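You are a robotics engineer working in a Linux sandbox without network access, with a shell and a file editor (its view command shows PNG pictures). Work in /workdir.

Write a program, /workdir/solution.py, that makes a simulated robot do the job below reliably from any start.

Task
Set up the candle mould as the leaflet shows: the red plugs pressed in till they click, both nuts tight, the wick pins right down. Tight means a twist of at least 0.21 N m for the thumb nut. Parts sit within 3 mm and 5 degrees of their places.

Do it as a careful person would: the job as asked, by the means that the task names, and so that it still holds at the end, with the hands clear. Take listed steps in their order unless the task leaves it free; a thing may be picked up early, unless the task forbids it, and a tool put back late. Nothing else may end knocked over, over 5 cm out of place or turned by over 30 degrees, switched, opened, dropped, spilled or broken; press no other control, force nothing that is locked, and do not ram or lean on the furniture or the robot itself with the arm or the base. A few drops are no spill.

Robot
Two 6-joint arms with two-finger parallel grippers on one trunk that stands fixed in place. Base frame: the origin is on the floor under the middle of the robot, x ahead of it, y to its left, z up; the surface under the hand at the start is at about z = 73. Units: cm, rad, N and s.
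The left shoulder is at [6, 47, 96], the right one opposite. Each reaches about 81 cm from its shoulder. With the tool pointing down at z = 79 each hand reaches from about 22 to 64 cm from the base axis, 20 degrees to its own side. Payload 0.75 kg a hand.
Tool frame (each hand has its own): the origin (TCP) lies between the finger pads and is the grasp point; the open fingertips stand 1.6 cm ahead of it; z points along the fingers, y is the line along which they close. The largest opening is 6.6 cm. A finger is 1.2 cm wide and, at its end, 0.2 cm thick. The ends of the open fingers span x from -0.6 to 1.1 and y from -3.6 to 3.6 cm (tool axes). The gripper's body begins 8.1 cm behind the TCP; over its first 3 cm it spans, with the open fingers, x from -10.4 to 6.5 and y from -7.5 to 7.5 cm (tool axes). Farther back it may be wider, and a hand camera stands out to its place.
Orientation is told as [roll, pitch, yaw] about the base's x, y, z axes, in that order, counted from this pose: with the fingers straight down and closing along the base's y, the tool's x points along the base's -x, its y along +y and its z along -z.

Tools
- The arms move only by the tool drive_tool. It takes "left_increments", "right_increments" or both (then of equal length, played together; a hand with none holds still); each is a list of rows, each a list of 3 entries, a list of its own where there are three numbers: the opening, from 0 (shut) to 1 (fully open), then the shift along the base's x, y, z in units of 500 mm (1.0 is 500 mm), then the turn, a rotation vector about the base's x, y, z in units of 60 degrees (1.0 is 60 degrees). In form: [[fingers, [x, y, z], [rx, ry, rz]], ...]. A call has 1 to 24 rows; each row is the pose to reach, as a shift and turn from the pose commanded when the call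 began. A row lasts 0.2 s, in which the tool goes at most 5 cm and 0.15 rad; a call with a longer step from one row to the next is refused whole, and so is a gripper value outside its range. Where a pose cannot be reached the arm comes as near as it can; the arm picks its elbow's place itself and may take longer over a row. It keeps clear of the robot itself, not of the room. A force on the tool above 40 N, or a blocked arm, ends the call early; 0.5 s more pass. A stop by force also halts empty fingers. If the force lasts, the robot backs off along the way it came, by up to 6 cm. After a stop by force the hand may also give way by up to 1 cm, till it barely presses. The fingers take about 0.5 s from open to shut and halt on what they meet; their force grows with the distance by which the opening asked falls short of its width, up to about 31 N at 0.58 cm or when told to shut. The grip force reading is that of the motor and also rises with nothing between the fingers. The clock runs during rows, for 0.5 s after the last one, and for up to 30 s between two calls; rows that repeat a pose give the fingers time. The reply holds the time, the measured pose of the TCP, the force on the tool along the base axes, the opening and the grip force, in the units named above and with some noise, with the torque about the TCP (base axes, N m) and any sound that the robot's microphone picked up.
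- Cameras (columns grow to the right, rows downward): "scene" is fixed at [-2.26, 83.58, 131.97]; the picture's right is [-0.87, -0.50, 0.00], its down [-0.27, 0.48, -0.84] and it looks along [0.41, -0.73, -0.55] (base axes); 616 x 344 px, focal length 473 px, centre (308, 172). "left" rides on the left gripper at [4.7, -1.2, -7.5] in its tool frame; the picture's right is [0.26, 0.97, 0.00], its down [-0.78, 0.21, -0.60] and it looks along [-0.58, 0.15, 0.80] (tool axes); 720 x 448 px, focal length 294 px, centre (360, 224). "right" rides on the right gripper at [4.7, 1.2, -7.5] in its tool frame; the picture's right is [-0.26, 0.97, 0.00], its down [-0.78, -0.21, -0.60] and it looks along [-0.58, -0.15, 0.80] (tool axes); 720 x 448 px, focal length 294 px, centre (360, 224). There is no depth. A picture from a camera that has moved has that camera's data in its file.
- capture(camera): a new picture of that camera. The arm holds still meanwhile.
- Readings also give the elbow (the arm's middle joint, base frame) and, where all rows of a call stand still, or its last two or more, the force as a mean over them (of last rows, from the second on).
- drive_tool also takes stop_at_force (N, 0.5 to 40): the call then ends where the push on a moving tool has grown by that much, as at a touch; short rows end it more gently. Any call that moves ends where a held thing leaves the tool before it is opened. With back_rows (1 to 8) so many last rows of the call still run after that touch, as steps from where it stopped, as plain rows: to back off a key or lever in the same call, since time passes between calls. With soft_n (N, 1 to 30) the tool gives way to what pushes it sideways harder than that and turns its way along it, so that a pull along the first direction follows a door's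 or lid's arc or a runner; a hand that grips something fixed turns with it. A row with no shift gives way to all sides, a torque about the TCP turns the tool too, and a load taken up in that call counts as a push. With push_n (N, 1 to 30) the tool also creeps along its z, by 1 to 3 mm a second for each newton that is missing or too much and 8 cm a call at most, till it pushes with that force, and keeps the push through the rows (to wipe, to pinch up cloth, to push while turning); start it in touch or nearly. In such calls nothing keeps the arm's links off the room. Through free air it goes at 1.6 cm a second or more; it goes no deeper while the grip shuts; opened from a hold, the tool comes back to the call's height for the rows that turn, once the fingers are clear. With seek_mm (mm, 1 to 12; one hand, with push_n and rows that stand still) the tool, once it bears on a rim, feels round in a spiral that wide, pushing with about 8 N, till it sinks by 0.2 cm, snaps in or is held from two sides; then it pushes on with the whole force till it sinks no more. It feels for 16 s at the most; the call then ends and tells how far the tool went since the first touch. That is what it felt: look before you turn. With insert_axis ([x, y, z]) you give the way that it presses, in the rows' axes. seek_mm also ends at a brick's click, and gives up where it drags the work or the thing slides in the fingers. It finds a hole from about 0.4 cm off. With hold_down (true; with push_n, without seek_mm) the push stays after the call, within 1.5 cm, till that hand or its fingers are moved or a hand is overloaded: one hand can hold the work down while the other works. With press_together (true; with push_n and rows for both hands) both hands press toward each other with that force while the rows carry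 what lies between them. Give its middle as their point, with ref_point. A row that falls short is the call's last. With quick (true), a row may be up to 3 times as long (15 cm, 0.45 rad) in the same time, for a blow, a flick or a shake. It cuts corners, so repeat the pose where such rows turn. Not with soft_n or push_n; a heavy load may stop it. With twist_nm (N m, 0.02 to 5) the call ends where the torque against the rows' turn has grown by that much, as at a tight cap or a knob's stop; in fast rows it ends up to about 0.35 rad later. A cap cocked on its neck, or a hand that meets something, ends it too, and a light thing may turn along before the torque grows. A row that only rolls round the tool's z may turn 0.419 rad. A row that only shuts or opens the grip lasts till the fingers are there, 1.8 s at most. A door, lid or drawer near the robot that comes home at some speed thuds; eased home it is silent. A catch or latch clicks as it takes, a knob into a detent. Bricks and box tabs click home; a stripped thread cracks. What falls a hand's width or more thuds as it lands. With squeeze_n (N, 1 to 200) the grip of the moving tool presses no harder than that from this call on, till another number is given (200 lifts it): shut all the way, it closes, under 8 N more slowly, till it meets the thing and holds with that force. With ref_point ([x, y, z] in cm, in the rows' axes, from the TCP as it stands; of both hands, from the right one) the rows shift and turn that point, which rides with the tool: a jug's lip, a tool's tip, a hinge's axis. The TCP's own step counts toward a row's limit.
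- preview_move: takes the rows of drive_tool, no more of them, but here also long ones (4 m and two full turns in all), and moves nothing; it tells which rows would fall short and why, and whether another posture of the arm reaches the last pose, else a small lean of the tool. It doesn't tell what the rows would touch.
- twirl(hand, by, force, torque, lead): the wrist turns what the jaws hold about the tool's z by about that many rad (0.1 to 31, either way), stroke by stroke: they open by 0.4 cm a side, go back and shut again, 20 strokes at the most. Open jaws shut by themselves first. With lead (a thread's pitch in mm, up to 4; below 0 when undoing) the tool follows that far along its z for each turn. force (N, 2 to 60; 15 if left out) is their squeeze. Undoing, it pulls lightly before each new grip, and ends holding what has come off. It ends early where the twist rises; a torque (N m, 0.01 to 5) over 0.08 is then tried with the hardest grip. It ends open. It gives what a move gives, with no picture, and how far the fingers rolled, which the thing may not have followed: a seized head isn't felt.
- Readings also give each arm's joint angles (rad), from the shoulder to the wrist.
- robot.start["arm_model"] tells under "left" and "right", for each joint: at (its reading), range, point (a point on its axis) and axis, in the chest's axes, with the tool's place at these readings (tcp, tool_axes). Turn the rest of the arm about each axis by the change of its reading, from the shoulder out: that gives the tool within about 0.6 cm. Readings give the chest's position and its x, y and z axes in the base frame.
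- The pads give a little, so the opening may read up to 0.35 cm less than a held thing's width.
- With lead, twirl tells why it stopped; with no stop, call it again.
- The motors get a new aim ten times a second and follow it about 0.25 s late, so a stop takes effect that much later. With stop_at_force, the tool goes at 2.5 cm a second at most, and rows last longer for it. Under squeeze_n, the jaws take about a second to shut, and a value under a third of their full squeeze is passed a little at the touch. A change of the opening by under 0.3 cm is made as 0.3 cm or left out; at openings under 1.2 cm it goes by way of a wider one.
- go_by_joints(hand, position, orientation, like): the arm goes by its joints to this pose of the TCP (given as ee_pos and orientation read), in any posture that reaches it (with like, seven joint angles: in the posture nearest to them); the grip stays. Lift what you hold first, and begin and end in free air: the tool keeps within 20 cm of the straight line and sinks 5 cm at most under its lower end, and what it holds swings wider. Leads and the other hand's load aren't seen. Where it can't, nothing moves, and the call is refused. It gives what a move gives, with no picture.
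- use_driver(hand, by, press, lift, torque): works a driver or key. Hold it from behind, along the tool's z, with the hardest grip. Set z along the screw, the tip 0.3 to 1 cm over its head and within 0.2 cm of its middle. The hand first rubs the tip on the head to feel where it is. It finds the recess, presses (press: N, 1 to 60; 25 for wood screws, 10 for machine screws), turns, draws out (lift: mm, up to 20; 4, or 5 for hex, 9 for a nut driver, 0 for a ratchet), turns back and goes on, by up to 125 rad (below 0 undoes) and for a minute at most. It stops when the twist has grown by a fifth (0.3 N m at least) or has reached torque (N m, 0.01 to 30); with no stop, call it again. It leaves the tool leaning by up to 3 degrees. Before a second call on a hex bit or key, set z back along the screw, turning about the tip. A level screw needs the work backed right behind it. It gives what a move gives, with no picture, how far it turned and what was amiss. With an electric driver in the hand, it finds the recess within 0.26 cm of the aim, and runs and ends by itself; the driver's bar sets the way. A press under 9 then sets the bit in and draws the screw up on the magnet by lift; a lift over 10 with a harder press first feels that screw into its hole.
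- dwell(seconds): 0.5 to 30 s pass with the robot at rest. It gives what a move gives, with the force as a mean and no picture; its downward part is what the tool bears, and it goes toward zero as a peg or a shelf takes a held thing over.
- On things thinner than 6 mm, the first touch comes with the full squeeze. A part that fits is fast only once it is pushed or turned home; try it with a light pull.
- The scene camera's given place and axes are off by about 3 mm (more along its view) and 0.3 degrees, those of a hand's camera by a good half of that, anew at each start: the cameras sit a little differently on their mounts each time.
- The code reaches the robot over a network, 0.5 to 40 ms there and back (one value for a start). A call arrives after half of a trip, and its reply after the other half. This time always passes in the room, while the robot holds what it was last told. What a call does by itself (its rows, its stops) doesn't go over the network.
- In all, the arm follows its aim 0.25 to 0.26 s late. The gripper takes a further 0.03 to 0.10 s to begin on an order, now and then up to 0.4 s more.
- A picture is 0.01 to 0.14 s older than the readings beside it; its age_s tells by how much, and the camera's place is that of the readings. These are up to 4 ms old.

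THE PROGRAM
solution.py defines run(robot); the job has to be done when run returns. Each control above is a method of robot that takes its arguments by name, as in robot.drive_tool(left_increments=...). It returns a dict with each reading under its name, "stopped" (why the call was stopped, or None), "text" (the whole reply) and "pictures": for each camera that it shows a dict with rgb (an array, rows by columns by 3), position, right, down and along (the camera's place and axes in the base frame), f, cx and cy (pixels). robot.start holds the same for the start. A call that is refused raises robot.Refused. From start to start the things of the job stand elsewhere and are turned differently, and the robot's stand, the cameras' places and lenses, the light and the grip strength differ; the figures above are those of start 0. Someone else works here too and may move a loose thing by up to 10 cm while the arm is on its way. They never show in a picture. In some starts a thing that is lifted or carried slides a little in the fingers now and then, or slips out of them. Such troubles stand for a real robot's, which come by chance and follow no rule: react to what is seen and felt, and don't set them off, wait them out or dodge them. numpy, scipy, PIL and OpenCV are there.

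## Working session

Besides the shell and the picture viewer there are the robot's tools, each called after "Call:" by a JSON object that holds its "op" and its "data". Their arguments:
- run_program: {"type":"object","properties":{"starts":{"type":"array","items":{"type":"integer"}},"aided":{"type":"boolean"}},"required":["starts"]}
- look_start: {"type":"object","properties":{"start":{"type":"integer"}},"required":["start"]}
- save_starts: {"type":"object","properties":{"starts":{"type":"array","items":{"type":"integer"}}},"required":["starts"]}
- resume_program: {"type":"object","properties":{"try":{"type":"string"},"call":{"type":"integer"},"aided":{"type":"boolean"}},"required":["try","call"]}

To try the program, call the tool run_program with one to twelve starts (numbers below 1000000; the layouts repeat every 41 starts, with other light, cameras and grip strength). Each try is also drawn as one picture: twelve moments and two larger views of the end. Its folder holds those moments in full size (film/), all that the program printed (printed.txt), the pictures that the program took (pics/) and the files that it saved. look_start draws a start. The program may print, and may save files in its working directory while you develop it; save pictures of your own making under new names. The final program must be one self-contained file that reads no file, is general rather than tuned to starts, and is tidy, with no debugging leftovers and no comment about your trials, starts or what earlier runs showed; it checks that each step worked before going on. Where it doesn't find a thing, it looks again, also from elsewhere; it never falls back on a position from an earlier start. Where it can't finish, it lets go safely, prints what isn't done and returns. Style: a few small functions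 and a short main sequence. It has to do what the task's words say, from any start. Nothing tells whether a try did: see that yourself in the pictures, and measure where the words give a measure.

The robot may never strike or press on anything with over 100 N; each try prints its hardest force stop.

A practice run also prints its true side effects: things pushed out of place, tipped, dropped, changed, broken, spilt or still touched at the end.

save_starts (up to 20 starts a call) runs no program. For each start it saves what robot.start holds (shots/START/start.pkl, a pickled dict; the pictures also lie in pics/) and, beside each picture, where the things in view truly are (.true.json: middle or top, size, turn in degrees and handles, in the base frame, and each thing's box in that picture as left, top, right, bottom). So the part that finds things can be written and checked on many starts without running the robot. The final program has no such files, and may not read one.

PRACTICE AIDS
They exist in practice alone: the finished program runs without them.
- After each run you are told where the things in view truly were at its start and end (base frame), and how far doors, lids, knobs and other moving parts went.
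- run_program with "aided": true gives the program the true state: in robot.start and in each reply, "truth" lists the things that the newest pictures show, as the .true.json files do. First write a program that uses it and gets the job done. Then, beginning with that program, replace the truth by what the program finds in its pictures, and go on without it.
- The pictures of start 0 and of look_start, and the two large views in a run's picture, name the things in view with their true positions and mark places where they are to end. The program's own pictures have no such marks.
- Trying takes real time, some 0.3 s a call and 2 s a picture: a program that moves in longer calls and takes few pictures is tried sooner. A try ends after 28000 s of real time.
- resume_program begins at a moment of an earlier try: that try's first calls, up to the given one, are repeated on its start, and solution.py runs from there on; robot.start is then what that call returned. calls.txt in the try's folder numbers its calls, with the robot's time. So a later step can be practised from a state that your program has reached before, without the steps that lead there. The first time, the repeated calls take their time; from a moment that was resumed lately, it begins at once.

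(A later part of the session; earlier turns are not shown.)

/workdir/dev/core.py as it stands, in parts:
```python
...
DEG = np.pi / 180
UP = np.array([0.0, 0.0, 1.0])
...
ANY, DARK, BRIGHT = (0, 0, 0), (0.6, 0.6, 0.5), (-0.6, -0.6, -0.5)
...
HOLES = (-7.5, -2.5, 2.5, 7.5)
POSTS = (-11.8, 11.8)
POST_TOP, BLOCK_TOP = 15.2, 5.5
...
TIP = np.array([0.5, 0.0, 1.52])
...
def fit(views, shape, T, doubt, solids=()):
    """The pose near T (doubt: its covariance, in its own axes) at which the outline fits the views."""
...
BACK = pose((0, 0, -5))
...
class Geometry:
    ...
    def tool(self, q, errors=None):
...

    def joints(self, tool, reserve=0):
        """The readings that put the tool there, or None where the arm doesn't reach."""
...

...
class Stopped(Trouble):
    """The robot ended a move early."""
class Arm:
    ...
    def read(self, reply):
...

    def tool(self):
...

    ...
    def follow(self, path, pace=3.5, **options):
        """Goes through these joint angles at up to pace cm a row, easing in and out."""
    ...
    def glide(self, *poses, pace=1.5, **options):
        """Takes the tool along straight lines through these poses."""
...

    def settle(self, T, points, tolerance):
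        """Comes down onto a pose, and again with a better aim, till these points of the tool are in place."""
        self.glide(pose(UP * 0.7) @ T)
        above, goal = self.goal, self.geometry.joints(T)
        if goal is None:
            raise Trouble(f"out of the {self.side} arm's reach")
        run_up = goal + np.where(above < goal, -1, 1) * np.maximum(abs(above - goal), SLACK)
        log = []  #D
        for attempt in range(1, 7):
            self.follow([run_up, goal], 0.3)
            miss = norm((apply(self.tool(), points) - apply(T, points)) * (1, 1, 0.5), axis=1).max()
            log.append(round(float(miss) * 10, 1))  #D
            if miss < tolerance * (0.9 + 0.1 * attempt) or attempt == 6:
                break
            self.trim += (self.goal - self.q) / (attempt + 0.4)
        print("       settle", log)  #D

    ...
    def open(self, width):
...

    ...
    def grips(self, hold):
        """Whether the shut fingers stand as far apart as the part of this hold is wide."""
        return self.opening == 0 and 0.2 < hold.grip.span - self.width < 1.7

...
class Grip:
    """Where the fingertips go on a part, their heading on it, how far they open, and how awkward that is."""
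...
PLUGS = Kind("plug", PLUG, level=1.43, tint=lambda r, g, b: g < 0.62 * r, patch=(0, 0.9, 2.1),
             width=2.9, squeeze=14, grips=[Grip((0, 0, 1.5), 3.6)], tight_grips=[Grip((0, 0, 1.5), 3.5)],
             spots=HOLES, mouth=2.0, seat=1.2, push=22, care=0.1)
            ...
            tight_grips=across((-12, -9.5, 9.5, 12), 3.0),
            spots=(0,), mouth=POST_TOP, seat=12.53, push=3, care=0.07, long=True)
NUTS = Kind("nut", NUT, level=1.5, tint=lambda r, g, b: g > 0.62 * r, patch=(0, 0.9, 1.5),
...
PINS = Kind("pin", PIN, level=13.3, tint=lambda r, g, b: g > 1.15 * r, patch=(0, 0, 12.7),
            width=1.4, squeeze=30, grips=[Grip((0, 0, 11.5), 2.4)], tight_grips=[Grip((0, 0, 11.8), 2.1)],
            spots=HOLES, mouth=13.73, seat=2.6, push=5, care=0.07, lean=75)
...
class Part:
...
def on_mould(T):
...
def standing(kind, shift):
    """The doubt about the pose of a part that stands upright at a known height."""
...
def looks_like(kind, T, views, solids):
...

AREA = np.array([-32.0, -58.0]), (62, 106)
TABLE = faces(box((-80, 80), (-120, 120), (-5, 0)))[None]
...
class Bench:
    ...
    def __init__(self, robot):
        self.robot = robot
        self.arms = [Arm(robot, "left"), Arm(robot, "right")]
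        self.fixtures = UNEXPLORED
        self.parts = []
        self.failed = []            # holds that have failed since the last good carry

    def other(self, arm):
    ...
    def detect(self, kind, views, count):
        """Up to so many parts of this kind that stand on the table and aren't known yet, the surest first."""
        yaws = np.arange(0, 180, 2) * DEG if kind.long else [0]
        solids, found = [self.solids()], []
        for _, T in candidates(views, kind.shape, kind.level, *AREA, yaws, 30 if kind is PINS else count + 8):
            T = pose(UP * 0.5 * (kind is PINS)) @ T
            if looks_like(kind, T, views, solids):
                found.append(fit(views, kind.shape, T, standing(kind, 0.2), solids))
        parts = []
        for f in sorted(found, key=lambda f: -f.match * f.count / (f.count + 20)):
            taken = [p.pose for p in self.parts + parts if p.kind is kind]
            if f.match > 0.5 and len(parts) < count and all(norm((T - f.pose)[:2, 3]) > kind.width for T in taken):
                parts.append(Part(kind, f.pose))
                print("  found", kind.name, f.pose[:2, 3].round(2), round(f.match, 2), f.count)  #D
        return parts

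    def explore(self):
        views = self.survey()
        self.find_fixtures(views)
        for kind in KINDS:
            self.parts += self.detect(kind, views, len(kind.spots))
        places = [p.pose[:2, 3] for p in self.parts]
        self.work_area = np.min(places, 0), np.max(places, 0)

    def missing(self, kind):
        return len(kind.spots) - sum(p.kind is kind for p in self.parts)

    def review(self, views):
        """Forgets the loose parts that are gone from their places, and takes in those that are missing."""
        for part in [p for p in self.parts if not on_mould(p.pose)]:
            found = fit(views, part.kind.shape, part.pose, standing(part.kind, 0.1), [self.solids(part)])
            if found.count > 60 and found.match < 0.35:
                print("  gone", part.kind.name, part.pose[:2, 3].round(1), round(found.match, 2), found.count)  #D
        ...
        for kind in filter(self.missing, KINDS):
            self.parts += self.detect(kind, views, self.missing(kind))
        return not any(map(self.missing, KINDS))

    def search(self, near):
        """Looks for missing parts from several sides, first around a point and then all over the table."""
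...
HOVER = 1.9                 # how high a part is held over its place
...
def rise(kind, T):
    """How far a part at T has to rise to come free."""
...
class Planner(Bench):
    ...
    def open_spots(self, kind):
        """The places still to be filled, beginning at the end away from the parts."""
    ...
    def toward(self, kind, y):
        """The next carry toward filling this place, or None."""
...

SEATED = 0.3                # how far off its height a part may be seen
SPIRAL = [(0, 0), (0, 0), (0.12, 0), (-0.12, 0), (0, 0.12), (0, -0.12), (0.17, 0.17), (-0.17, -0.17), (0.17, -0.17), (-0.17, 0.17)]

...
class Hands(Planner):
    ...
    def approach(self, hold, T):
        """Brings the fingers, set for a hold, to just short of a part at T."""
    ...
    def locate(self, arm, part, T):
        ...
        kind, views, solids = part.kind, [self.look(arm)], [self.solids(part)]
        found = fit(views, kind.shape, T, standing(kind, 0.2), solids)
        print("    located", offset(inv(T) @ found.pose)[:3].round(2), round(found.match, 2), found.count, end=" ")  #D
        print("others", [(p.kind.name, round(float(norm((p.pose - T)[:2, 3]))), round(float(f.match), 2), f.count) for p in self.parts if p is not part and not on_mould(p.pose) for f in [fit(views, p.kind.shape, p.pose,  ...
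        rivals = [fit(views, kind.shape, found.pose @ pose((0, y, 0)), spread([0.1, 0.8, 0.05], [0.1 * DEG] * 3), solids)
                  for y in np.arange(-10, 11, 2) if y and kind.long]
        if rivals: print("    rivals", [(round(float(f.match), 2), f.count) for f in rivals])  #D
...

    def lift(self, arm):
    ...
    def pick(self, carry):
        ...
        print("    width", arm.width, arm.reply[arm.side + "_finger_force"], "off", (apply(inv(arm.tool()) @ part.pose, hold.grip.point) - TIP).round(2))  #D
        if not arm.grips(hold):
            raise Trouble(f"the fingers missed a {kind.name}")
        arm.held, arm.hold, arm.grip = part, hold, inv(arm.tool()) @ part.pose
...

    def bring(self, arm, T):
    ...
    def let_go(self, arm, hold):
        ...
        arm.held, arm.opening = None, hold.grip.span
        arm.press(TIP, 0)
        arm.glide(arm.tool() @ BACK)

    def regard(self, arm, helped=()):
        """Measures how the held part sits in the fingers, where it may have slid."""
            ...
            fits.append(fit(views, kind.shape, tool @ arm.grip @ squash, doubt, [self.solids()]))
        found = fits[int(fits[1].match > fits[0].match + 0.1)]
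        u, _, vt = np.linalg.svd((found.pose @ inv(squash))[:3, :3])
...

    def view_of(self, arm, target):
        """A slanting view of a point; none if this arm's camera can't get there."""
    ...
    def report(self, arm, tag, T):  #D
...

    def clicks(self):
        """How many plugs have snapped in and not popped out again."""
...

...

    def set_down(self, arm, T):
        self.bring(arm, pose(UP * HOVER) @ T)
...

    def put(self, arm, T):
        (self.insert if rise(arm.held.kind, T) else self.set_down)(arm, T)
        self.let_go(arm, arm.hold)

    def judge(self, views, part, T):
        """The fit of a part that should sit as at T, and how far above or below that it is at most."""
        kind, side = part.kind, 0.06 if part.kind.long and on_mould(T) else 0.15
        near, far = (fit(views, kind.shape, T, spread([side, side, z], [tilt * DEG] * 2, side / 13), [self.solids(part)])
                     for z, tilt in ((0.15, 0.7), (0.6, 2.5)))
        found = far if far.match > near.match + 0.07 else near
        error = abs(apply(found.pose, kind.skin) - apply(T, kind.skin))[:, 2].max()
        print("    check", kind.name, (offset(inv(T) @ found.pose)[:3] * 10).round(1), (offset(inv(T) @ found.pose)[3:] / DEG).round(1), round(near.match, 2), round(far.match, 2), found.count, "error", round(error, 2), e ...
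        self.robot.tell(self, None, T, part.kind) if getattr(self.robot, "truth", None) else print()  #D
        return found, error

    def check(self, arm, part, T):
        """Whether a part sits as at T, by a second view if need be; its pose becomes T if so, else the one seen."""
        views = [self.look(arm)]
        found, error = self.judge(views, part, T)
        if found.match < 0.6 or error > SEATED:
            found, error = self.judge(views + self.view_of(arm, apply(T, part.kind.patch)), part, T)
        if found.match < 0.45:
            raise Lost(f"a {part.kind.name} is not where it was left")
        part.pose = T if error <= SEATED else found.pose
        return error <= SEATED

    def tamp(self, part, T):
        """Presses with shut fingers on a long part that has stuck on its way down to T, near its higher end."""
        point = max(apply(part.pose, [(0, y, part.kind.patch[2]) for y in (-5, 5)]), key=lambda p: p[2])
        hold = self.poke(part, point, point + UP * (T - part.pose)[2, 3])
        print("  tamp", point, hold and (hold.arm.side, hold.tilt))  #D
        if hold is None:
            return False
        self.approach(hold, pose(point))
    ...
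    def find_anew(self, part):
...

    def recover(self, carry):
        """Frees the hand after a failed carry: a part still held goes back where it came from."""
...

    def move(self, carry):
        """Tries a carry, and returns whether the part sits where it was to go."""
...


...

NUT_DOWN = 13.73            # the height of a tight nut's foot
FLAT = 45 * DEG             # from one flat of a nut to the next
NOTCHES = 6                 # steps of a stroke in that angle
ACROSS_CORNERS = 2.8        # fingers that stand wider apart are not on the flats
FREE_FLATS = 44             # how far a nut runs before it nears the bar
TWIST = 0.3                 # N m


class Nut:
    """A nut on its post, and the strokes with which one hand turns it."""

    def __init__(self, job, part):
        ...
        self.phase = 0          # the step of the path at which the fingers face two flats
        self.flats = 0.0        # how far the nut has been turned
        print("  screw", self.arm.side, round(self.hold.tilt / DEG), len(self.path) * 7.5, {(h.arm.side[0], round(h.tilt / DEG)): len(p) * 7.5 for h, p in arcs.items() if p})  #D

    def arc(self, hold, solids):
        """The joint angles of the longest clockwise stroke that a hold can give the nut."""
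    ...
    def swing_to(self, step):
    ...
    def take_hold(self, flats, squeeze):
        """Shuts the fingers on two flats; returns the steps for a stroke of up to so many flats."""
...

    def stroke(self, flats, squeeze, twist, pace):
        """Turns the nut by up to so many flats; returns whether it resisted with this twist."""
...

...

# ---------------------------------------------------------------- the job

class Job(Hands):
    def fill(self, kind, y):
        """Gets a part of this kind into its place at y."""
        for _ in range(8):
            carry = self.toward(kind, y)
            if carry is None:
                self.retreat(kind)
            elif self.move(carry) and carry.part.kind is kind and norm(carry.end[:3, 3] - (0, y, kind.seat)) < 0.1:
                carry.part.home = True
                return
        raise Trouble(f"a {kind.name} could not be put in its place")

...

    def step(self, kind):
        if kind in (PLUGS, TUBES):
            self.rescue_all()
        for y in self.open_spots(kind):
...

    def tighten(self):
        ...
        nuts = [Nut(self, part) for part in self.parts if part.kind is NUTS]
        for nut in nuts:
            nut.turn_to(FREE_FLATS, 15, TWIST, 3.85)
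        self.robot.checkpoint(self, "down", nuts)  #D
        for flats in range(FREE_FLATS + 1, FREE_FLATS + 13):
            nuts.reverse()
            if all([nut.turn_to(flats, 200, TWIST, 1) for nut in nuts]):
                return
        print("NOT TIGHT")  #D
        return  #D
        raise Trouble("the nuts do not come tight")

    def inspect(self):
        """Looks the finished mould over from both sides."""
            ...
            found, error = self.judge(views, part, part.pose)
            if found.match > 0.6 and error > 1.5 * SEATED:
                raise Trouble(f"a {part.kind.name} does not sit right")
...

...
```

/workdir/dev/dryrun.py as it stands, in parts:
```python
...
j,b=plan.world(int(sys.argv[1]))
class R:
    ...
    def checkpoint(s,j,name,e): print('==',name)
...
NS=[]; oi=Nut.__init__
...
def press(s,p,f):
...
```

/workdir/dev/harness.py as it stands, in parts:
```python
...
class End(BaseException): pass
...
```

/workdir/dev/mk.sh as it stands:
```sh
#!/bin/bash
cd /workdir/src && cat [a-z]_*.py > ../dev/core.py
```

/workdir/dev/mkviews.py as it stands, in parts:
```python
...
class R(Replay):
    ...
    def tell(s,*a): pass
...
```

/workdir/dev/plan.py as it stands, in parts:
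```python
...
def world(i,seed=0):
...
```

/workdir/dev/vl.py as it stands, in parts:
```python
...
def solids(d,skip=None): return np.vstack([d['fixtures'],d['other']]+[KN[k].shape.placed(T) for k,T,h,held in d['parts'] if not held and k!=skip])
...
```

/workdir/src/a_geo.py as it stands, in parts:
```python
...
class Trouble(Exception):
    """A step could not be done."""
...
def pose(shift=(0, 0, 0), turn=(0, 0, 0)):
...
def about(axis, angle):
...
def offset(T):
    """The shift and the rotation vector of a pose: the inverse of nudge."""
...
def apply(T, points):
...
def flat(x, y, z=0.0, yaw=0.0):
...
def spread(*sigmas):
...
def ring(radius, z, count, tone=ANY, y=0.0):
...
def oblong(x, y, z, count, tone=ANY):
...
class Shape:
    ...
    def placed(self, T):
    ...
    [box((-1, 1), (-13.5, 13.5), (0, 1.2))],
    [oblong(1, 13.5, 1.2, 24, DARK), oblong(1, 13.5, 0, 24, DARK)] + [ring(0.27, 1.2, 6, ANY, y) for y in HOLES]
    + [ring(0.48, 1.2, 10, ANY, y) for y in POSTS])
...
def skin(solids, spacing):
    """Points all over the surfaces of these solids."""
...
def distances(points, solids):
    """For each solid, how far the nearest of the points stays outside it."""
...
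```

```bash
cd /workdir && rm -rf dev/src_v3 && cp -r src dev/src_v3 && python3 - <<'E'
import re
def sub(f,a,b,n=1):
    s=open(f).read(); assert s.count(a)>=1,(f,a); assert n!=1 or s.count(a)==1,(f,a,s.count(a)); open(f,'w').write(s.replace(a,b))
A,B,C,D,E,F=['src/%s.py'%x for x in ('a_geo','b_see','c_arm','d_bench','e_plan','f_job')]
sub(A,"[oblong(1, 13.5, 1.2, 24, DARK), oblong(1, 13.5, 0, 24, DARK)] + [ring(0.27, 1.2, 6, ANY, y) for y in HOLES]","[oblong(1, 13.5, z, 24) for z in (0, 1.2)] + [ring(0.27, 1.2, 6, DARK, y) for y in HOLES]")
sub(C,"""        for attempt in range(1, 7):
""","""        for attempt in range(1, 10):
""")
sub(C,"or attempt == 6:","or attempt == 9:")
sub(C,'''        """Whether the shut fingers stand as far apart as the part of this hold is wide."""
        return self.opening == 0 and 0.2 < hold.grip.span - self.width < 1.7''','''        """Whether the shut fingers have something between them that is wide enough for this hold."""
        return self.opening == 0 and self.width > hold.grip.span - 1.7''')
sub(D,"grips=[Grip((0, 0, 1.5), 3.6)], tight_grips=[Grip((0, 0, 1.5), 3.5)]","grips=[Grip((0, 0, 1.68), 3.6)], tight_grips=[Grip((0, 0, 1.68), 3.5)]")
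sub(D,"push=3, care=0.07, long=True","push=3, care=0.085, long=True")
sub(D,'''        for f in sorted(found, key=lambda f: -f.match * f.count / (f.count + 20)):
            taken = [p.pose for p in self.parts + parts if p.kind is kind]
            if f.match > 0.5 and len(parts) < count and all(norm((T - f.pose)[:2, 3]) > kind.width for T in taken):
''','''        for f in sorted(found, key=lambda f: -f.match * f.count / (f.count + 20)):
            taken = np.vstack(solids + [p.kind.shape.placed(p.pose) for p in parts])
            overlap = distances(apply(f.pose, kind.skin[kind.skin[:, 2] > BLOCK_TOP * (kind is PINS) - 0.1]), taken).min() < -0.25
            if f.match > 0.55 and f.count > 70 and not overlap and len(parts) < count:
''')
sub(D,'''    def explore(self):''','''    def judge(self, views, part, T):
        """The fit of a part that should sit as at T, and how far above or below that it is at most."""
        kind, side = part.kind, 0.06 if part.kind.long and on_mould(T) else 0.15
        near, far = (fit(views, kind.shape, T, spread([side, side, z], [tilt * DEG] * 2, side / 13), [self.solids(part)])
                     for z, tilt in ((0.15, 0.7), (0.6, 2.5)))
        found = far if far.match > near.match + 0.07 else near
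        error = abs(apply(found.pose, kind.skin) - apply(T, kind.skin))[:, 2].max()
        print("    check", kind.name, (offset(inv(T) @ found.pose)[:3] * 10).round(1), (offset(inv(T) @ found.pose)[3:] / DEG).round(1), round(near.match, 2), round(far.match, 2), found.count, "error", round(error, 2), end="")  #D
        self.robot.tell(self, None, T, part.kind) if getattr(self.robot, "truth", None) else print()  #D
        return found, error

    def detect_on_mould(self, kind, views):
        """Parts of this kind that aren't known yet and are in or on their places."""
        parts = []
        for y in kind.spots:
            T = flat(0, y, kind.seat)
            if all(norm((p.pose - T)[:3, 3]) > 3 for p in self.parts if p.kind is kind):
                found, error = self.judge(views, Part(kind, T), T)
                if found.match > 0.68 and found.count > 15 and looks_like(kind, found.pose, views, [self.solids()]):
                    home = error < SEATED and (kind is not PLUGS or self.clicks() > self.count(PLUGS, home=True))
                    parts.append(Part(kind, T if home else found.pose, home, True))
                    print("  found on mould", kind.name, y, home)  #D
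        return parts

    def clicks(self):
        """How many plugs have snapped in and not popped out again."""
        return sum(arm.heard.count("snap") - arm.heard.count("pop") for arm in self.arms)

    def explore(self):''')
sub(D,'''    def missing(self, kind):
        return len(kind.spots) - sum(p.kind is kind for p in self.parts)
''','''    def count(self, kind, home=False):
        return sum(p.kind is kind and p.home >= home for p in self.parts)

    def missing(self, kind):
        return len(kind.spots) - self.count(kind)
''')
sub(D,'''            self.parts += self.detect(kind, views, self.missing(kind))
''','''            self.parts += self.detect(kind, views, self.missing(kind))
            if kind is self.due:
                self.parts += self.detect_on_mould(kind, views)[:self.missing(kind)]
''')
sub(D,'''        self.failed = []            # holds''','''        self.due = None             # the kind whose turn it is
        self.failed = []            # holds''')
sub(D,'''AREA = np.array([-32.0''','''SEATED = 0.3                # how far off its height a part may be seen
AREA = np.array([-32.0''')
s=open(F).read()
a=s.index('    def judge(self'); b=s.index('    def check(self'); s=s[:a]+s[b:]
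a=s.index('    def clicks(self'); b=s.index('    def set_down(self')
s=s[:a]+'''    def feet(self, arm):
        """The points of the held part that have to meet its place, in the tool's frame."""
        return apply(arm.grip, [(0, y, 0) for y in POSTS] if arm.held.kind.long else [(0, 0, 0)])

    def height(self, arm):
        return apply(arm.tool(), self.feet(arm))[:, 2].max()

    def over(self, arm, T, z, x=0, y=0, yaw=0):
        """The tool's pose that holds the part over its place T with its foot at height z, and so far aside."""
        return pose((x, y, z - T[2, 3])) @ T @ about(2, yaw) @ inv(arm.grip)

    def enter(self, arm, T):
        """Feels for the way into the place at T, by trying around it."""
        kind = arm.held.kind
        mouth = T[2, 3] + rise(kind, T)
        self.bring(arm, self.over(arm, T, mouth + HOVER) @ arm.grip)
        for x, y in SPIRAL:
            self.regard(arm, self.view_of(self.other(arm), T[:3, 3] * (1, 1, 0) + UP * mouth) if kind is PINS else ())
            arm.settle(self.over(arm, T, mouth + 0.3, x, y), self.feet(arm), kind.care)
            arm.glide(self.over(arm, T, mouth - (1.1 if kind.long else 0.8), x, y), pace=0.35)
            if kind.long:
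                self.regard(arm)
            self.report(arm, "probe", T)  #D
            if self.height(arm) < mouth - (0.5 if kind.long else 0.3):
                return
            arm.glide(self.over(arm, T, mouth + 1))
        raise Trouble(f"a {kind.name} does not go into its place")

    def press_home(self, arm, T):
        """Presses a short part down till it clicks or goes no further."""
        kind, clicks = arm.held.kind, self.count(PLUGS, home=True)
        arm.glide(self.over(arm, T, T[2, 3]), pace=0.8)
        self.report(arm, "down", T)  #D
        for extra in (0, 4, 8, 12):
            arm.press(arm.grip[:3, 3], kind.push + extra)
            self.report(arm, kind.push + extra, T)  #D
            if self.clicks() > clicks if kind is PLUGS else self.height(arm) < T[2, 3] + 0.15:
                return
        if kind is PLUGS:
            raise Trouble("a plug does not click")

    def slide_home(self, arm, T):
        """Lowers a long part along the posts, with a wobble if it catches on their shoulders."""
        for wobble in (0.15, 0.22, 0.3, None):
            arm.glide(self.over(arm, T, T[2, 3]), pace=0.8)
            self.report(arm, "down", T)  #D
            arm.press(arm.grip[:3, 3], arm.held.kind.push)
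            self.regard(arm)
            self.report(arm, "pressed", T)  #D
            if wobble is None or self.height(arm) < T[2, 3] + 0.4:
                return
            arm.glide(self.over(arm, T, SHOULDER + 0.4))
            arm.glide(*(self.over(arm, T, SHOULDER - 0.5 * t, *wobble * np.sin(np.array([3, 4, 5]) * 2 * np.pi * t) / (1, 1, 16))
                        for t in np.linspace(0, 1, 41)), pace=0.25)

'''+s[b:]
a=s.index('    def put(self'); b=s.index('    def check(self')
s=s[:a]+'''    def put(self, arm, T):
        kind = arm.held.kind
        if rise(kind, T):
            self.enter(arm, T)
            (self.slide_home if kind.long else self.press_home)(arm, T)
        else:
            self.set_down(arm, T)
        self.let_go(arm, arm.hold)

'''+s[b:]
a=s.index('    def recover(self'); b=s.index('    def move(self')
s=s[:a]+'''    def put_back(self, carry):
        """Returns the held part to where it came from; on the table it is left to right itself."""
        arm, kind, T = carry.hold.arm, carry.part.kind, carry.start
        if not rise(kind, T):
            T = T @ carry.hold.tool() @ arm.grip
            T = pose(-UP * apply(T, kind.skin)[:, 2].min()) @ T
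        self.lift(arm)
        self.put(arm, T)

    def recover(self, carry):
        """Frees the hand after a failed carry, and finds out where the part is."""
        arm, part = carry.hold.arm, carry.part
        if arm.held and arm.grips(carry.hold):
            with suppress(Lost, Stopped):
                self.put_back(carry)
        if arm.held and arm.grips(carry.hold):
            raise Trouble(f"a {part.kind.name} cannot be put back")
        if arm.held or norm((arm.tool() - part.pose @ carry.hold.tool())[:3, 3]) < 3:
            self.let_go(arm, carry.hold)
        self.find_anew(part)

'''+s[b:]
a=s.index('NUT_DOWN = '); b=s.index('class Nut:')
s=s[:a]+'''NUT_DOWN = 13.73            # the height of a tight nut's foot
FLAT = 45 * DEG             # from one flat of a nut to the next
NOTCHES = 6                 # steps of a stroke in that angle
DROP = 0.125 / 8            # how far the nut sinks in that angle
TRAVEL = 48                 # flats that it runs before it meets the bar
ACROSS_CORNERS = 2.8        # fingers that stand wider apart are not on the flats
TWIST = 0.3                 # N m, beyond the arm's own friction


'''+s[b:]
sub_=lambda a,b:None
a=s.index('    def stroke(self'); b=s.index('# ---------------------------------------------------------------- the job')
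s=s[:a]+'''    def twist(self):
        """The torque with which the nut resists, as the arm reads it."""
        reply, side = self.arm.reply, self.arm.side
        lever = (self.arm.tool() - self.centre)[:3, 3] / 100
        return (reply[side + "_ft_torque"] + np.cross(lever, reply[side + "_contact_force"]))[2]

    def spin(self, first, last):
        self.arm.follow(self.path[first:last + 1], 3.85)
        self.idle.append(self.twist())
        return last

    def wind(self, first, last):
        """Turns a notch at a time, till the nut resists enough or begins to force the fingers apart."""
        for step in range(first + 1, last + 1):
            self.arm.follow([self.path[step]])
            print("        wind", step, round(self.twist() - np.median(self.idle), 2), self.arm.width, self.arm.reply[self.arm.side + "_ft_torque"][2])  #D
            net = self.twist() - np.median(self.idle)
            self.tight = net > TWIST or net > TWIST - 0.06 and self.arm.width > ACROSS_CORNERS
            if self.tight:
                break
        return step

    def turn_to(self, flats, stroke, squeeze):
        """Comes to the nut, turns it on to so many flats in all or till it is tight, and leaves it."""
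        self.job.approach(self.hold, self.entry)
        self.arm.settle(self.entry @ self.hold.tool(), [TIP], 0.2)
        while not self.tight and self.flats < flats - 0.5:
            first, last = self.take_hold(round(flats - self.flats), squeeze)
            try:
                self.phase = stroke(first, last)
            except Stopped:
                self.phase = max(first + 1, self.step())
            self.flats += (self.phase - first) / NOTCHES
            self.job.robot.nut(self.job, self.arm, self.part, self.hold, "%s %.2f %d-%d idle %.2f" % ("TIGHT" if self.tight else "turned", self.flats, first, self.phase, self.twist()), self.flats > 43)  #D
            self.arm.open(self.hold.grip.span)
        self.swing_to(int(np.argmin(norm(self.path - self.arm.geometry.joints(self.entry @ self.hold.tool()), axis=1))))
        self.arm.glide(self.arm.tool() @ BACK)

    def run_down(self, flats):
        """Spins the nut down to so many flats, and makes sure by eye that it has sunk as far."""
        for _ in range(3):
            self.turn_to(flats, self.spin, 15)
            expected = pose(UP * DROP * (TRAVEL - flats)) @ self.centre
            if self.job.check(self.arm, self.part, expected):
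                return
            self.flats -= max(0, (self.part.pose - expected)[2, 3] / DROP - 6)
        raise Trouble("a nut does not run down its post")


'''+s[b:]
s=s.replace('''        self.flats = 0.0        # how far the nut has been turned
''','''        self.flats = 0.0        # how far the nut has been turned
        self.idle = []          # the arm's readings of the twist while the nut ran free
        self.tight = False
''')
a=s.index('        for nut in nuts:\n            nut.turn_to(FREE'); b=s.index('    def inspect(self')
s=s[:a]+'''        for nut in nuts:
            nut.run_down(TRAVEL - 2)
        self.robot.checkpoint(self, "down", nuts)  #D
        for more in range(24):
            nut = nuts[more % 2 - 1]
            if not nut.tight:
                nut.turn_to(TRAVEL + more, nut.wind, 200)
        if not all(nut.tight for nut in nuts):
            raise Trouble("the nuts do not come tight")

'''+s[b:]
s=s.replace('''SEATED = 0.3                # how far off its height a part may be seen
''','''SHOULDER = 13.3             # the height at which the posts widen below their threads
''')
s=s.replace('''        found = fit(views, kind.shape, T, standing(kind, 0.2), solids)
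''','''        found = self.judge(views, part, T)[0] if on_mould(T) else fit(views, kind.shape, T, standing(kind, 0.2), solids)
''')
s=s.replace("for y in np.arange(-10, 11, 2) if y and kind.long]","for y in np.arange(-10, 11, 2) if y and kind.long and not on_mould(T)]")
s=s.replace('''        if not arm.grips(hold):
            raise Trouble(f"the fingers missed a {kind.name}")''','''        if not arm.grips(hold) or arm.width > (PLUG_PINCHED if kind is PLUGS else hold.grip.span - 0.45):
            raise Trouble(f"the fingers got no good hold of a {kind.name}")''')
s=s.replace('''SPIRAL = ''','''PLUG_PINCHED = 2.78         # fingers that stand wider apart have caught a plug's flange
SPIRAL = ''')
s=s.replace('''        arm.press(TIP, 0)
        arm.glide(arm.tool() @ BACK)
''','''        with suppress(Stopped):
            arm.press(TIP, 0)
        if arm.width < hold.grip.span - 0.4:
            arm.open(hold.grip.span)
        arm.glide(arm.tool() @ BACK)
''')
s=s.replace("found = fits[int(fits[1].match > fits[0].match + 0.1)]","found = fits[int(fits[1].match > max(fits[0].match + 0.1, 0.62))]")
s=s.replace('''        """Gets a part of this kind into its place at y."""
        for _ in range(8):
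            carry = self.toward(kind, y)
''','''        """Gets a part of this kind into its place at y."""
        for _ in range(10):
            if y not in self.open_spots(kind):
                return
            carry = self.toward(kind, y)
''')
s=s.replace('''                carry.part.home = True
                return
''','''                carry.part.home = True
''')
s=s.replace('''    def step(self, kind):
        if kind in''','''    def step(self, kind):
        self.due = kind
        if kind in''')
s=s.replace("if found.match > 0.6 and error > 1.5 * SEATED:","if found.match > 0.75 and error > 1.5 * SEATED:")
open(F,'w').write(s)
E
bash dev/mk.sh; cd dev; cat dryrun.py fake.py; grep -n "rival" ../runs/025_*/log.txt | head -20 | cut -c1-200
```

```text
"""control flow dry run with a perfect robot"""
import plan,core,sys
from core import *
np.set_printoptions(precision=2,suppress=True,linewidth=200)
j,b=plan.world(int(sys.argv[1]))
class R:
    n=0; truth=None
    class Refused(Exception): pass
    def checkpoint(s,j,name,e): print('==',name)
    def nut(s,j,arm,nut,hold,tag,t): print('      ',tag)
j.robot=R()
def send(self,aims,**o):
    self.q=self.goal; self.aim=aims[-1]
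    if self.opening: self.width=self.opening
    elif 'squeeze_n' in o: self.width=2.72 if j.cur.grip.span==5.2 else j.cur.grip.span-1
    elif not self.held and 'twist_nm' not in o: self.width=0
    if o.get('twist_nm') and sum(n.flats for n in NS)>99: raise Stopped('the torque grew')
Arm.send=send
NS=[]; oi=Nut.__init__
def ni(s,*a): oi(s,*a); NS.append(s)
Nut.__init__=ni
op=Arm.press
def press(s,p,f):
    op(s,p,f)
    if f>20: s.heard+=' snap'
Arm.press=press
oa=Hands.approach
def ap(s,h,T): s.cur=h; oa(s,h,T)
Hands.approach=ap
class V: pass
def look(s,arm):
    v=V(); v.camera=arm.tool()@arm.lens; v.found=Fit(np.eye(4),1,1,0,0); return v
Bench.look=look
core.fit=lambda views,shape,T,doubt,solids=(): Fit(T.copy(),.9,100,0,0)
Job.explore=lambda s:0
core.Job=lambda r:j
core.run(j.robot)
from core import *
import pickle
s=pickle.load(open('../shots/5/start.pkl','rb'))
class R: start=s
import time
b=Bench(R); print(len(FINGER_SKIN),len(BODY_SKIN),len(FOREARM_SKIN))
for B in ((50,0),(55,-10),(40,5),(50,-15),(50,10)):
  for a in b.arms:
    side=np.sign(a.mount[1,3]); a.geometry.shoulder=pose((-B[0],-B[1],-73))@a.mount; a.q=joints_for(pose((23, -4 * side, 8)) @ pointing(-0.2 * side, 0))
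  for a in b.arms:
    side=np.sign(a.mount[1,3]); q0=a.q; t=time.time(); o=[]
    for x,y,yaw,tilt in SURVEY:
        q=next(b.viewpoints(a,np.array([x,y*side,0]),yaw*side*DEG,tilt*DEG,35),None)
        if q is None: o.append('-'); continue
        p=a.route(q,b.obstacles(a)); a.q=q; T=a.tool(); o.append('%s z%d t%d'%(p and len(p),T[2,3],np.arccos(-T[2,2])/DEG))
    a.q=q0; print(B,a.side,o,'%.1f'%(time.time()-t))
../runs/025_start0/log.txt:23:    rivals [(0.56, 43), (0.46, 46), (0.64, 62), (0.64, 62), (0.85, 82), (0.85, 82), (0.5, 100), (0.45, 103), (0.42, 134), (0.42, 134)]
../runs/025_start0/log.txt:145:    rivals [(0.66, 45), (0.5, 55), (0.82, 64), (0.54, 71), (0.57, 73), (0.52, 94), (0.78, 103), (0.77, 104), (0.5, 113), (0.57, 126)]
../runs/025_start0/log.txt:158:    rivals [(0.68, 43), (0.61, 61), (0.8, 62), (0.8, 62), (1.0, 82), (1.0, 82), (0.62, 100), (0.59, 103), (0.52, 134), (0.53, 134)]
../runs/025_start12/log.txt:112:    rivals [(0.36, 40), (0.34, 41), (0.35, 56), (0.49, 55), (0.71, 73), (0.69, 74), (0.37, 91), (0.36, 94), (0.35, 126), (0.35, 126)]
../runs/025_start12/log.txt:167:    rivals [(0.85, 53), (0.59, 62), (0.89, 70), (0.89, 70), (0.98, 93), (0.98, 93), (0.82, 120), (0.82, 120), (0.72, 126), (0.72, 126)]
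../runs/025_start12/log.txt:180:    rivals [(0.35, 45), (0.28, 48), (0.4, 56), (0.39, 56), (0.69, 77), (0.69, 77), (0.51, 101), (0.51, 101), (0.37, 125), (0.35, 126)]
../runs/025_start18/log.txt:130:    rivals [(0.86, 61), (0.42, 76), (0.85, 84), (0.84, 84), (0.84, 107), (0.84, 107), (0.61, 120), (0.64, 120), (0.49, 109), (0.53, 109)]
../runs/025_start18/log.txt:143:    rivals [(0.54, 58), (0.54, 58), (0.59, 79), (0.59, 79), (0.79, 97), (0.79, 97), (0.57, 125), (0.56, 125), (0.5, 134), (0.48, 134)]
../runs/025_start28/log.txt:121:    rivals [(0.73, 42), (0.51, 52), (0.95, 60), (0.95, 60), (0.99, 82), (0.98, 82), (0.83, 105), (0.84, 105), (0.67, 126), (0.67, 126)]
../runs/025_start28/log.txt:134:    rivals [(0.15, 69), (0.15, 81), (0.16, 83), (0.16, 97), (0.18, 111), (0.18, 111), (0.2, 111), (0.18, 112), (0.22, 111), (0.19, 112)]
../runs/025_start28/log.txt:139:    rivals [(0.71, 48), (0.75, 67), (0.75, 67), (0.75, 67), (0.93, 87), (0.92, 87), (0.74, 110), (0.74, 110), (0.62, 134), (0.61, 134)]
../runs/025_start34/log.txt:121:    rivals [(0.47, 23), (0.47, 23), (0.72, 39), (0.29, 52), (1.0, 64), (1.0, 64), (0.33, 73), (0.67, 82), (0.31, 93), (0.51, 107)]
../runs/025_start34/log.txt:138:    rivals [(0.39, 97), (0.4, 97), (0.48, 119), (0.44, 123), (0.63, 133), (0.63, 132), (0.52, 133), (0.47, 134), (0.45, 134), (0.45, 134)]
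../runs/025_start34/log.txt:147:    rivals [(0.25, 49), (0.21, 58), (0.28, 69), (0.22, 67), (0.55, 87), (0.55, 87), (0.4, 110), (0.38, 112), (0.33, 134), (0.33, 134)]
../runs/025_start39/log.txt:113:    rivals [(0.73, 44), (0.59, 53), (0.87, 64), (0.88, 64), (0.98, 82), (0.96, 82), (0.82, 104), (0.82, 104), (0.51, 117), (0.63, 126)]
../runs/025_start39/log.txt:130:    rivals [(0.7, 76), (0.7, 76), (0.74, 95), (0.73, 95), (0.99, 114), (0.99, 114), (0.68, 110), (0.68, 110), (0.57, 112), (0.57, 112)]
../runs/025_start39/log.txt:139:    rivals [(0.66, 44), (0.54, 55), (0.58, 62), (0.79, 64), (0.97, 83), (0.97, 83), (0.73, 102), (0.56, 104), (0.5, 134), (0.5, 134)]
../runs/025_start5/log.txt:184:    rivals [(0.76, 41), (0.64, 49), (0.93, 59), (0.93, 59), (0.98, 82), (0.98, 82), (0.85, 105), (0.85, 105), (0.58, 121), (0.71, 126)]
../runs/025_start5/log.txt:197:    rivals [(0.48, 88), (0.49, 88), (0.55, 116), (0.55, 116), (0.75, 134), (0.75, 134), (0.58, 134), (0.58, 134), (0.58, 134), (0.58, 134)]
../runs/025_start5/log.txt:206:    rivals [(0.51, 45), (0.51, 49), (0.67, 65), (0.68, 65), (0.85, 84), (0.85, 84), (0.7, 103), (0.7, 103), (0.55, 134), (0.55, 134)]
```

```bash
cd /workdir && python3 - <<'E'
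F='src/f_job.py'; s=open(F).read()
a=s.index('            expected = pose(UP * DROP'); b=s.index('# ---------------------------------------------------------------- the job')
s=s[:a]+'''            self.part.pose = expected = pose(UP * DROP * (TRAVEL - flats)) @ self.centre
            with suppress(Lost):
                self.job.check(self.arm, self.part, expected)
            behind = (self.part.pose - expected)[2, 3]
            if behind < SEATED:
                return
            self.flats -= behind / DROP - 6
        raise Trouble("a nut does not run down its post")


'''+s[b:]
open(F,'w').write(s)
s=open('dev/dryrun.py').read()
s=s.replace("""    elif not self.held and 'twist_nm' not in o: self.width=0
    if o.get('twist_nm') and sum(n.flats for n in NS)>99: raise Stopped('the torque grew')
""","""    elif not self.held and j.cur.grip.span!=5.2: self.width=0
    self.reply[self.side+'_ft_torque']=[0,0,.05+.15*max(0,sum(n.flats for n in NS)-96)]; self.reply[self.side+'_contact_force']=[0,0,0]
""").replace("j.cur.grip.span-1\n","j.cur.grip.span-1.05\n")
open('dev/dryrun.py','w').write(s)
E
bash dev/mk.sh; cd dev; timeout 550 python3 dryrun.py 12 > o1.txt 2>&1; grep -v "settle\|located\|in hand\|rivals" o1.txt | cut -c1-140 | tail -70
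```

```text
        wind 11 0.0 2.72 0.05
        wind 12 0.0 2.72 0.05
       turned 48.00 0-12 idle 0.05
        wind 1 0.0 2.72 0.05
        wind 2 0.0 2.72 0.05
        wind 3 0.0 2.72 0.05
        wind 4 0.0 2.72 0.05
        wind 5 0.0 2.72 0.05
        wind 6 0.0 2.72 0.05
       turned 49.00 0-6 idle 0.05
        wind 7 0.15 2.72 0.2
        wind 8 0.15 2.72 0.2
        wind 9 0.15 2.72 0.2
        wind 10 0.15 2.72 0.2
        wind 11 0.15 2.72 0.2
        wind 12 0.15 2.72 0.2
        wind 13 0.15 2.72 0.2
        wind 14 0.15 2.72 0.2
        wind 15 0.15 2.72 0.2
        wind 16 0.15 2.72 0.2
        wind 17 0.15 2.72 0.2
        wind 18 0.15 2.72 0.2
       turned 50.00 6-18 idle 0.20
        wind 1 0.45 2.72 0.49999999999999994
       TIGHT 49.17 0-1 idle 0.50
        wind 7 0.47 2.72 0.5249999999999986
       TIGHT 50.17 6-7 idle 0.52
== tight
  pick pin [  8.  -29.6   0.5] right tilt 50 0 hd 48 to [0.  7.5 2.6] hd 45 cost 1.3 t 0.0 call 0
    width 1.3499999999999999 0.1 off [ 0.31 -0.    0.26]
      probe [ 0.   -0.   12.93] [-0.  0. -0.] [0, 0, 0] 1.3499999999999999 4
      down [0.  0.  2.6] [ 0. -0.  0.] [0, 0, 0] 1.3499999999999999 4
      5 [0.  0.  2.6] [ 0. -0.  0.] [0, 0, 0] 1.3499999999999999 4
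    check pin [-0.  0.  0.] [ 0.  0. -0.] 0.9 0.9 100 error 0.0
  pick pin [  8.  -19.4   0.5] right tilt 42 0 hd -14 to [0.  2.5 2.6] hd 54 cost 1.0 t 0.0 call 0
    width 1.3499999999999999 0.1 off [0.23 0.   0.26]
      probe [-0.   -0.   12.93] [ 0. -0.  0.] [0, 0, 0] 1.3499999999999999 4
      down [0.  0.  2.6] [ 0.  0. -0.] [0, 0, 0] 1.3499999999999999 4
      5 [0.  0.  2.6] [ 0.  0. -0.] [0, 0, 0] 1.3499999999999999 4
    check pin [-0.  0.  0.] [0. 0. 0.] 0.9 0.9 100 error 0.0
  pick pin [  8.  -22.8   0.5] right tilt 35 0 hd -17 to [ 0.  -2.5  2.6] hd 39 cost 0.7 t 0.0 call 0
    width 1.3499999999999999 0.1 off [0.17 0.   0.24]
      probe [-0.   -0.   12.93] [ 0. -0. -0.] [0, 0, 0] 1.3499999999999999 4
      down [-0.  -0.   2.6] [0. 0. 0.] [0, 0, 0] 1.3499999999999999 4
      5 [-0.  -0.   2.6] [0. 0. 0.] [0, 0, 0] 1.3499999999999999 4
    check pin [0. 0. 0.] [ 0.  0. -0.] 0.9 0.9 100 error 0.0
  pick pin [  8.  -26.2   0.5] right tilt 28 0 hd 15 to [ 0.  -7.5  2.6] hd 71 cost 0.6 t 0.0 call 0
    width 1.3499999999999999 0.1 off [0.11 0.   0.22]
      probe [-0.   -0.   12.93] [ 0.  0. -0.] [0, 0, 0] 1.3499999999999999 4
      down [-0.  -0.   2.6] [ 0.  0. -0.] [0, 0, 0] 1.3499999999999999 4
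      5 [-0.  -0.   2.6] [ 0.  0. -0.] [0, 0, 0] 1.3499999999999999 4
    check pin [0. 0. 0.] [ 0.  0. -0.] 0.9 0.9 100 error 0.0
== pin
    check pan [0. 0. 0.] [0. 0. 0.] 0.9 0.9 100 error 0.0
    check bar [0. 0. 0.] [0. 0. 0.] 0.9 0.9 100 error 0.0
    check tube [-0.  0.  0.] [ 0.  0. -0.] 0.9 0.9 100 error 0.0
    check tube [0. 0. 0.] [ 0.  0. -0.] 0.9 0.9 100 error 0.0
    check tube [0. 0. 0.] [0. 0. 0.] 0.9 0.9 100 error 0.0
    check tube [0. 0. 0.] [0. 0. 0.] 0.9 0.9 100 error 0.0
    check plug [-0.  0.  0.] [0. 0. 0.] 0.9 0.9 100 error 0.0
    check plug [0. 0. 0.] [0. 0. 0.] 0.9 0.9 100 error 0.0
    check plug [0. 0. 0.] [0. 0. 0.] 0.9 0.9 100 error 0.0
    check plug [-0.  0.  0.] [0. 0. 0.] 0.9 0.9 100 error 0.0
    check nut [0. 0. 0.] [0. 0. 0.] 0.9 0.9 100 error 0.0
    check nut [0. 0. 0.] [0. 0. 0.] 0.9 0.9 100 error 0.0
    check pin [-0.  0.  0.] [0. 0. 0.] 0.9 0.9 100 error 0.0
    check pin [0. 0. 0.] [ 0.  0. -0.] 0.9 0.9 100 error 0.0
    check pin [0. 0. 0.] [ 0.  0. -0.] 0.9 0.9 100 error 0.0
    check pin [-0.  0.  0.] [ 0.  0. -0.] 0.9 0.9 100 error 0.0
The candle mould is set up.
```

```bash
cd /workdir/dev; sed -n 1,30p plan.py; cat > t16.py <<'E'
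from plan import *
for i in range(41):
    j,b=world(i); o=[]
    for p in j.parts:
        k=p.kind; d=distances(apply(p.pose,k.skin[k.skin[:,2]>BLOCK_TOP*(k is PINS)-.1]),j.solids(p))
        if d.min()<0.25: o.append((k.name,round(float(d.min()),2),int(d.argmin())))
    if o: print(i,o)
E
python3 t16.py
```

```text
"""offline planner test on all layouts"""
from core import *
import pickle,json,sys,time
LEAF=json.load(open('leaf.json'))
HID={3:[(PLUGS,-19.4,30.6),(PLUGS,-19.1,20.3),(PANS,-15,1)],15:[(PLUGS,-19.5,25),(PANS,-17.5,0)],20:[(PLUGS,-19.5,25)]}
def world(i,seed=0):
    s=pickle.load(open(f'../shots/{i}/start.pkl','rb'))
    class R: start=s
    j=Job(R); t=json.load(open(f'../shots/{i}/pics/000_scene.true.json'))['things']
    seen={}
    for c in ('scene','left','right'):
        for x in json.load(open(f'../shots/{i}/pics/000_{c}.true.json'))['things']: seen[x['name'],tuple(x['centre'])]=x
    t=list(seen.values())
    pins=[x['centre'] for x in t if x['name']=='wick pin']; bx=pins[0][0]-8; by=max(p[1] for p in pins)+19.4
    by=round(by/5)*5
    rng=np.random.default_rng(seed+i)
    for a in j.arms:
        side=np.sign(a.mount[1,3]); a.geometry.shoulder=pose((-bx,-by,-73))@a.mount; a.geometry.errors[:6]=rng.normal(0,1.8*DEG,6)*(seed>0)
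        a.q=joints_for(pose((23, -4 * side, 8)) @ pointing(-0.2 * side, 0))
    j.fixtures=np.vstack([BASE.faces,STAND@pose((bx,by,73)),BLOCK.placed(flat(8,-24.5)),LEAFLET.placed(flat(*LEAF[str(i)][:2],0,LEAF[str(i)][2]))])
    K={'rubber plug':PLUGS,'mould tube':TUBES,'pouring pan':PANS,'wick bar':BARS,'thumb nut':NUTS}
    for x in t:
        if x['name'] in K:
            k=K[x['name']]; j.parts.append(Part(k,flat(x['centre'][0]-bx,x['centre'][1]-by,0,(x['yaw']-90)*DEG*k.long)))
    for n in range(4): j.parts.append(Part(PINS,flat(8,-19.4-3.4*n,.5)))
    for k,x,y in HID.get(i,[]):
        if all(p.kind is not k or norm(p.pose[:2,3]-(x,y))>1 for p in j.parts): j.parts.append(Part(k,flat(x,y)))
    for k in KINDS:
        while len([p for p in j.parts if p.kind is k])<len(k.spots):
            n=len(j.parts); j.parts.append(Part(k,flat(-5-(n-14)*5,(-38 if k is TUBES else 40)))); print('   (made up',k.name,')')
   (made up tube )
1 [('tube', 0.2, 0)]
3 [('bar', 0.08, 0), ('tube', 0.1, 0), ('plug', 0.11, 0), ('nut', 0.15, 0)]
4 [('tube', 0.0, 0)]
5 [('tube', 0.0, 0)]
7 [('tube', 0.14, 0)]
8 [('tube', 0.1, 0), ('nut', -0.05, 0)]
10 [('tube', 0.0, 0), ('plug', -0.5, 3)]
12 [('tube', 0.0, 0)]
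14 [('tube', 0.1, 0)]
17 [('nut', 0.05, 0)]
19 [('tube', 0.0, 0)]
20 [('bar', 0.14, 0), ('plug', 0.0, 35), ('plug', 0.0, 19)]
26 [('pan', 0.15, 3)]
29 [('pan', -0.07, 3), ('plug', 0.2, 3), ('plug', 0.2, 3)]
33 [('bar', 0.18, 0), ('tube', 0.2, 0)]
34 [('bar', 0.12, 0)]
35 [('tube', 0.0, 0), ('tube', 0.04, 0)]
39 [('bar', 0.03, 0)]
   (made up tube )
40 [('plug', -0.05, 0)]
```

```bash
cd /workdir && python3 - <<'E'
F='src/d_bench.py'; s=open(F).read()
a=s.index('            taken = np.vstack(solids + [p.kind'); b=s.index('                parts.append(Part(kind, f.pose))')
s=s[:a]+'''            apart = all(norm((p.pose - f.pose)[:2, 3]) > kind.width for p in self.parts + parts if p.kind is kind)
            free = kind is PINS or distances(apply(f.pose, kind.skin), self.fixtures).min() > -0.8
            if f.match > 0.55 and f.count > 70 and apart and free and len(parts) < count:
'''+s[b:]
open(F,'w').write(s)
E
bash dev/mk.sh; cp dev/core.py dev/core_026.py; cd dev; cat > t17.py <<'E'
from vl import *
import sys,core
class R(Replay):
    def checkpoint(s,*a): raise End('cp')
for run in sys.argv[1:]:
    core.RANDOM=np.random.default_rng(0)
    try: core.run(R(run))
    except End as e: print(e)
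E
python3 t17.py 025_start34 025_start6 | grep "bar\|cp\|pan"
```

```text
  found pan [-15.5    2.88] 0.87 992
  found bar [-5.45 -1.26] 0.93 1746
cp
  found pan [-20.56  -2.18] 0.83 771
  found bar [-13.93  -3.03] 0.9 1076
cp
```

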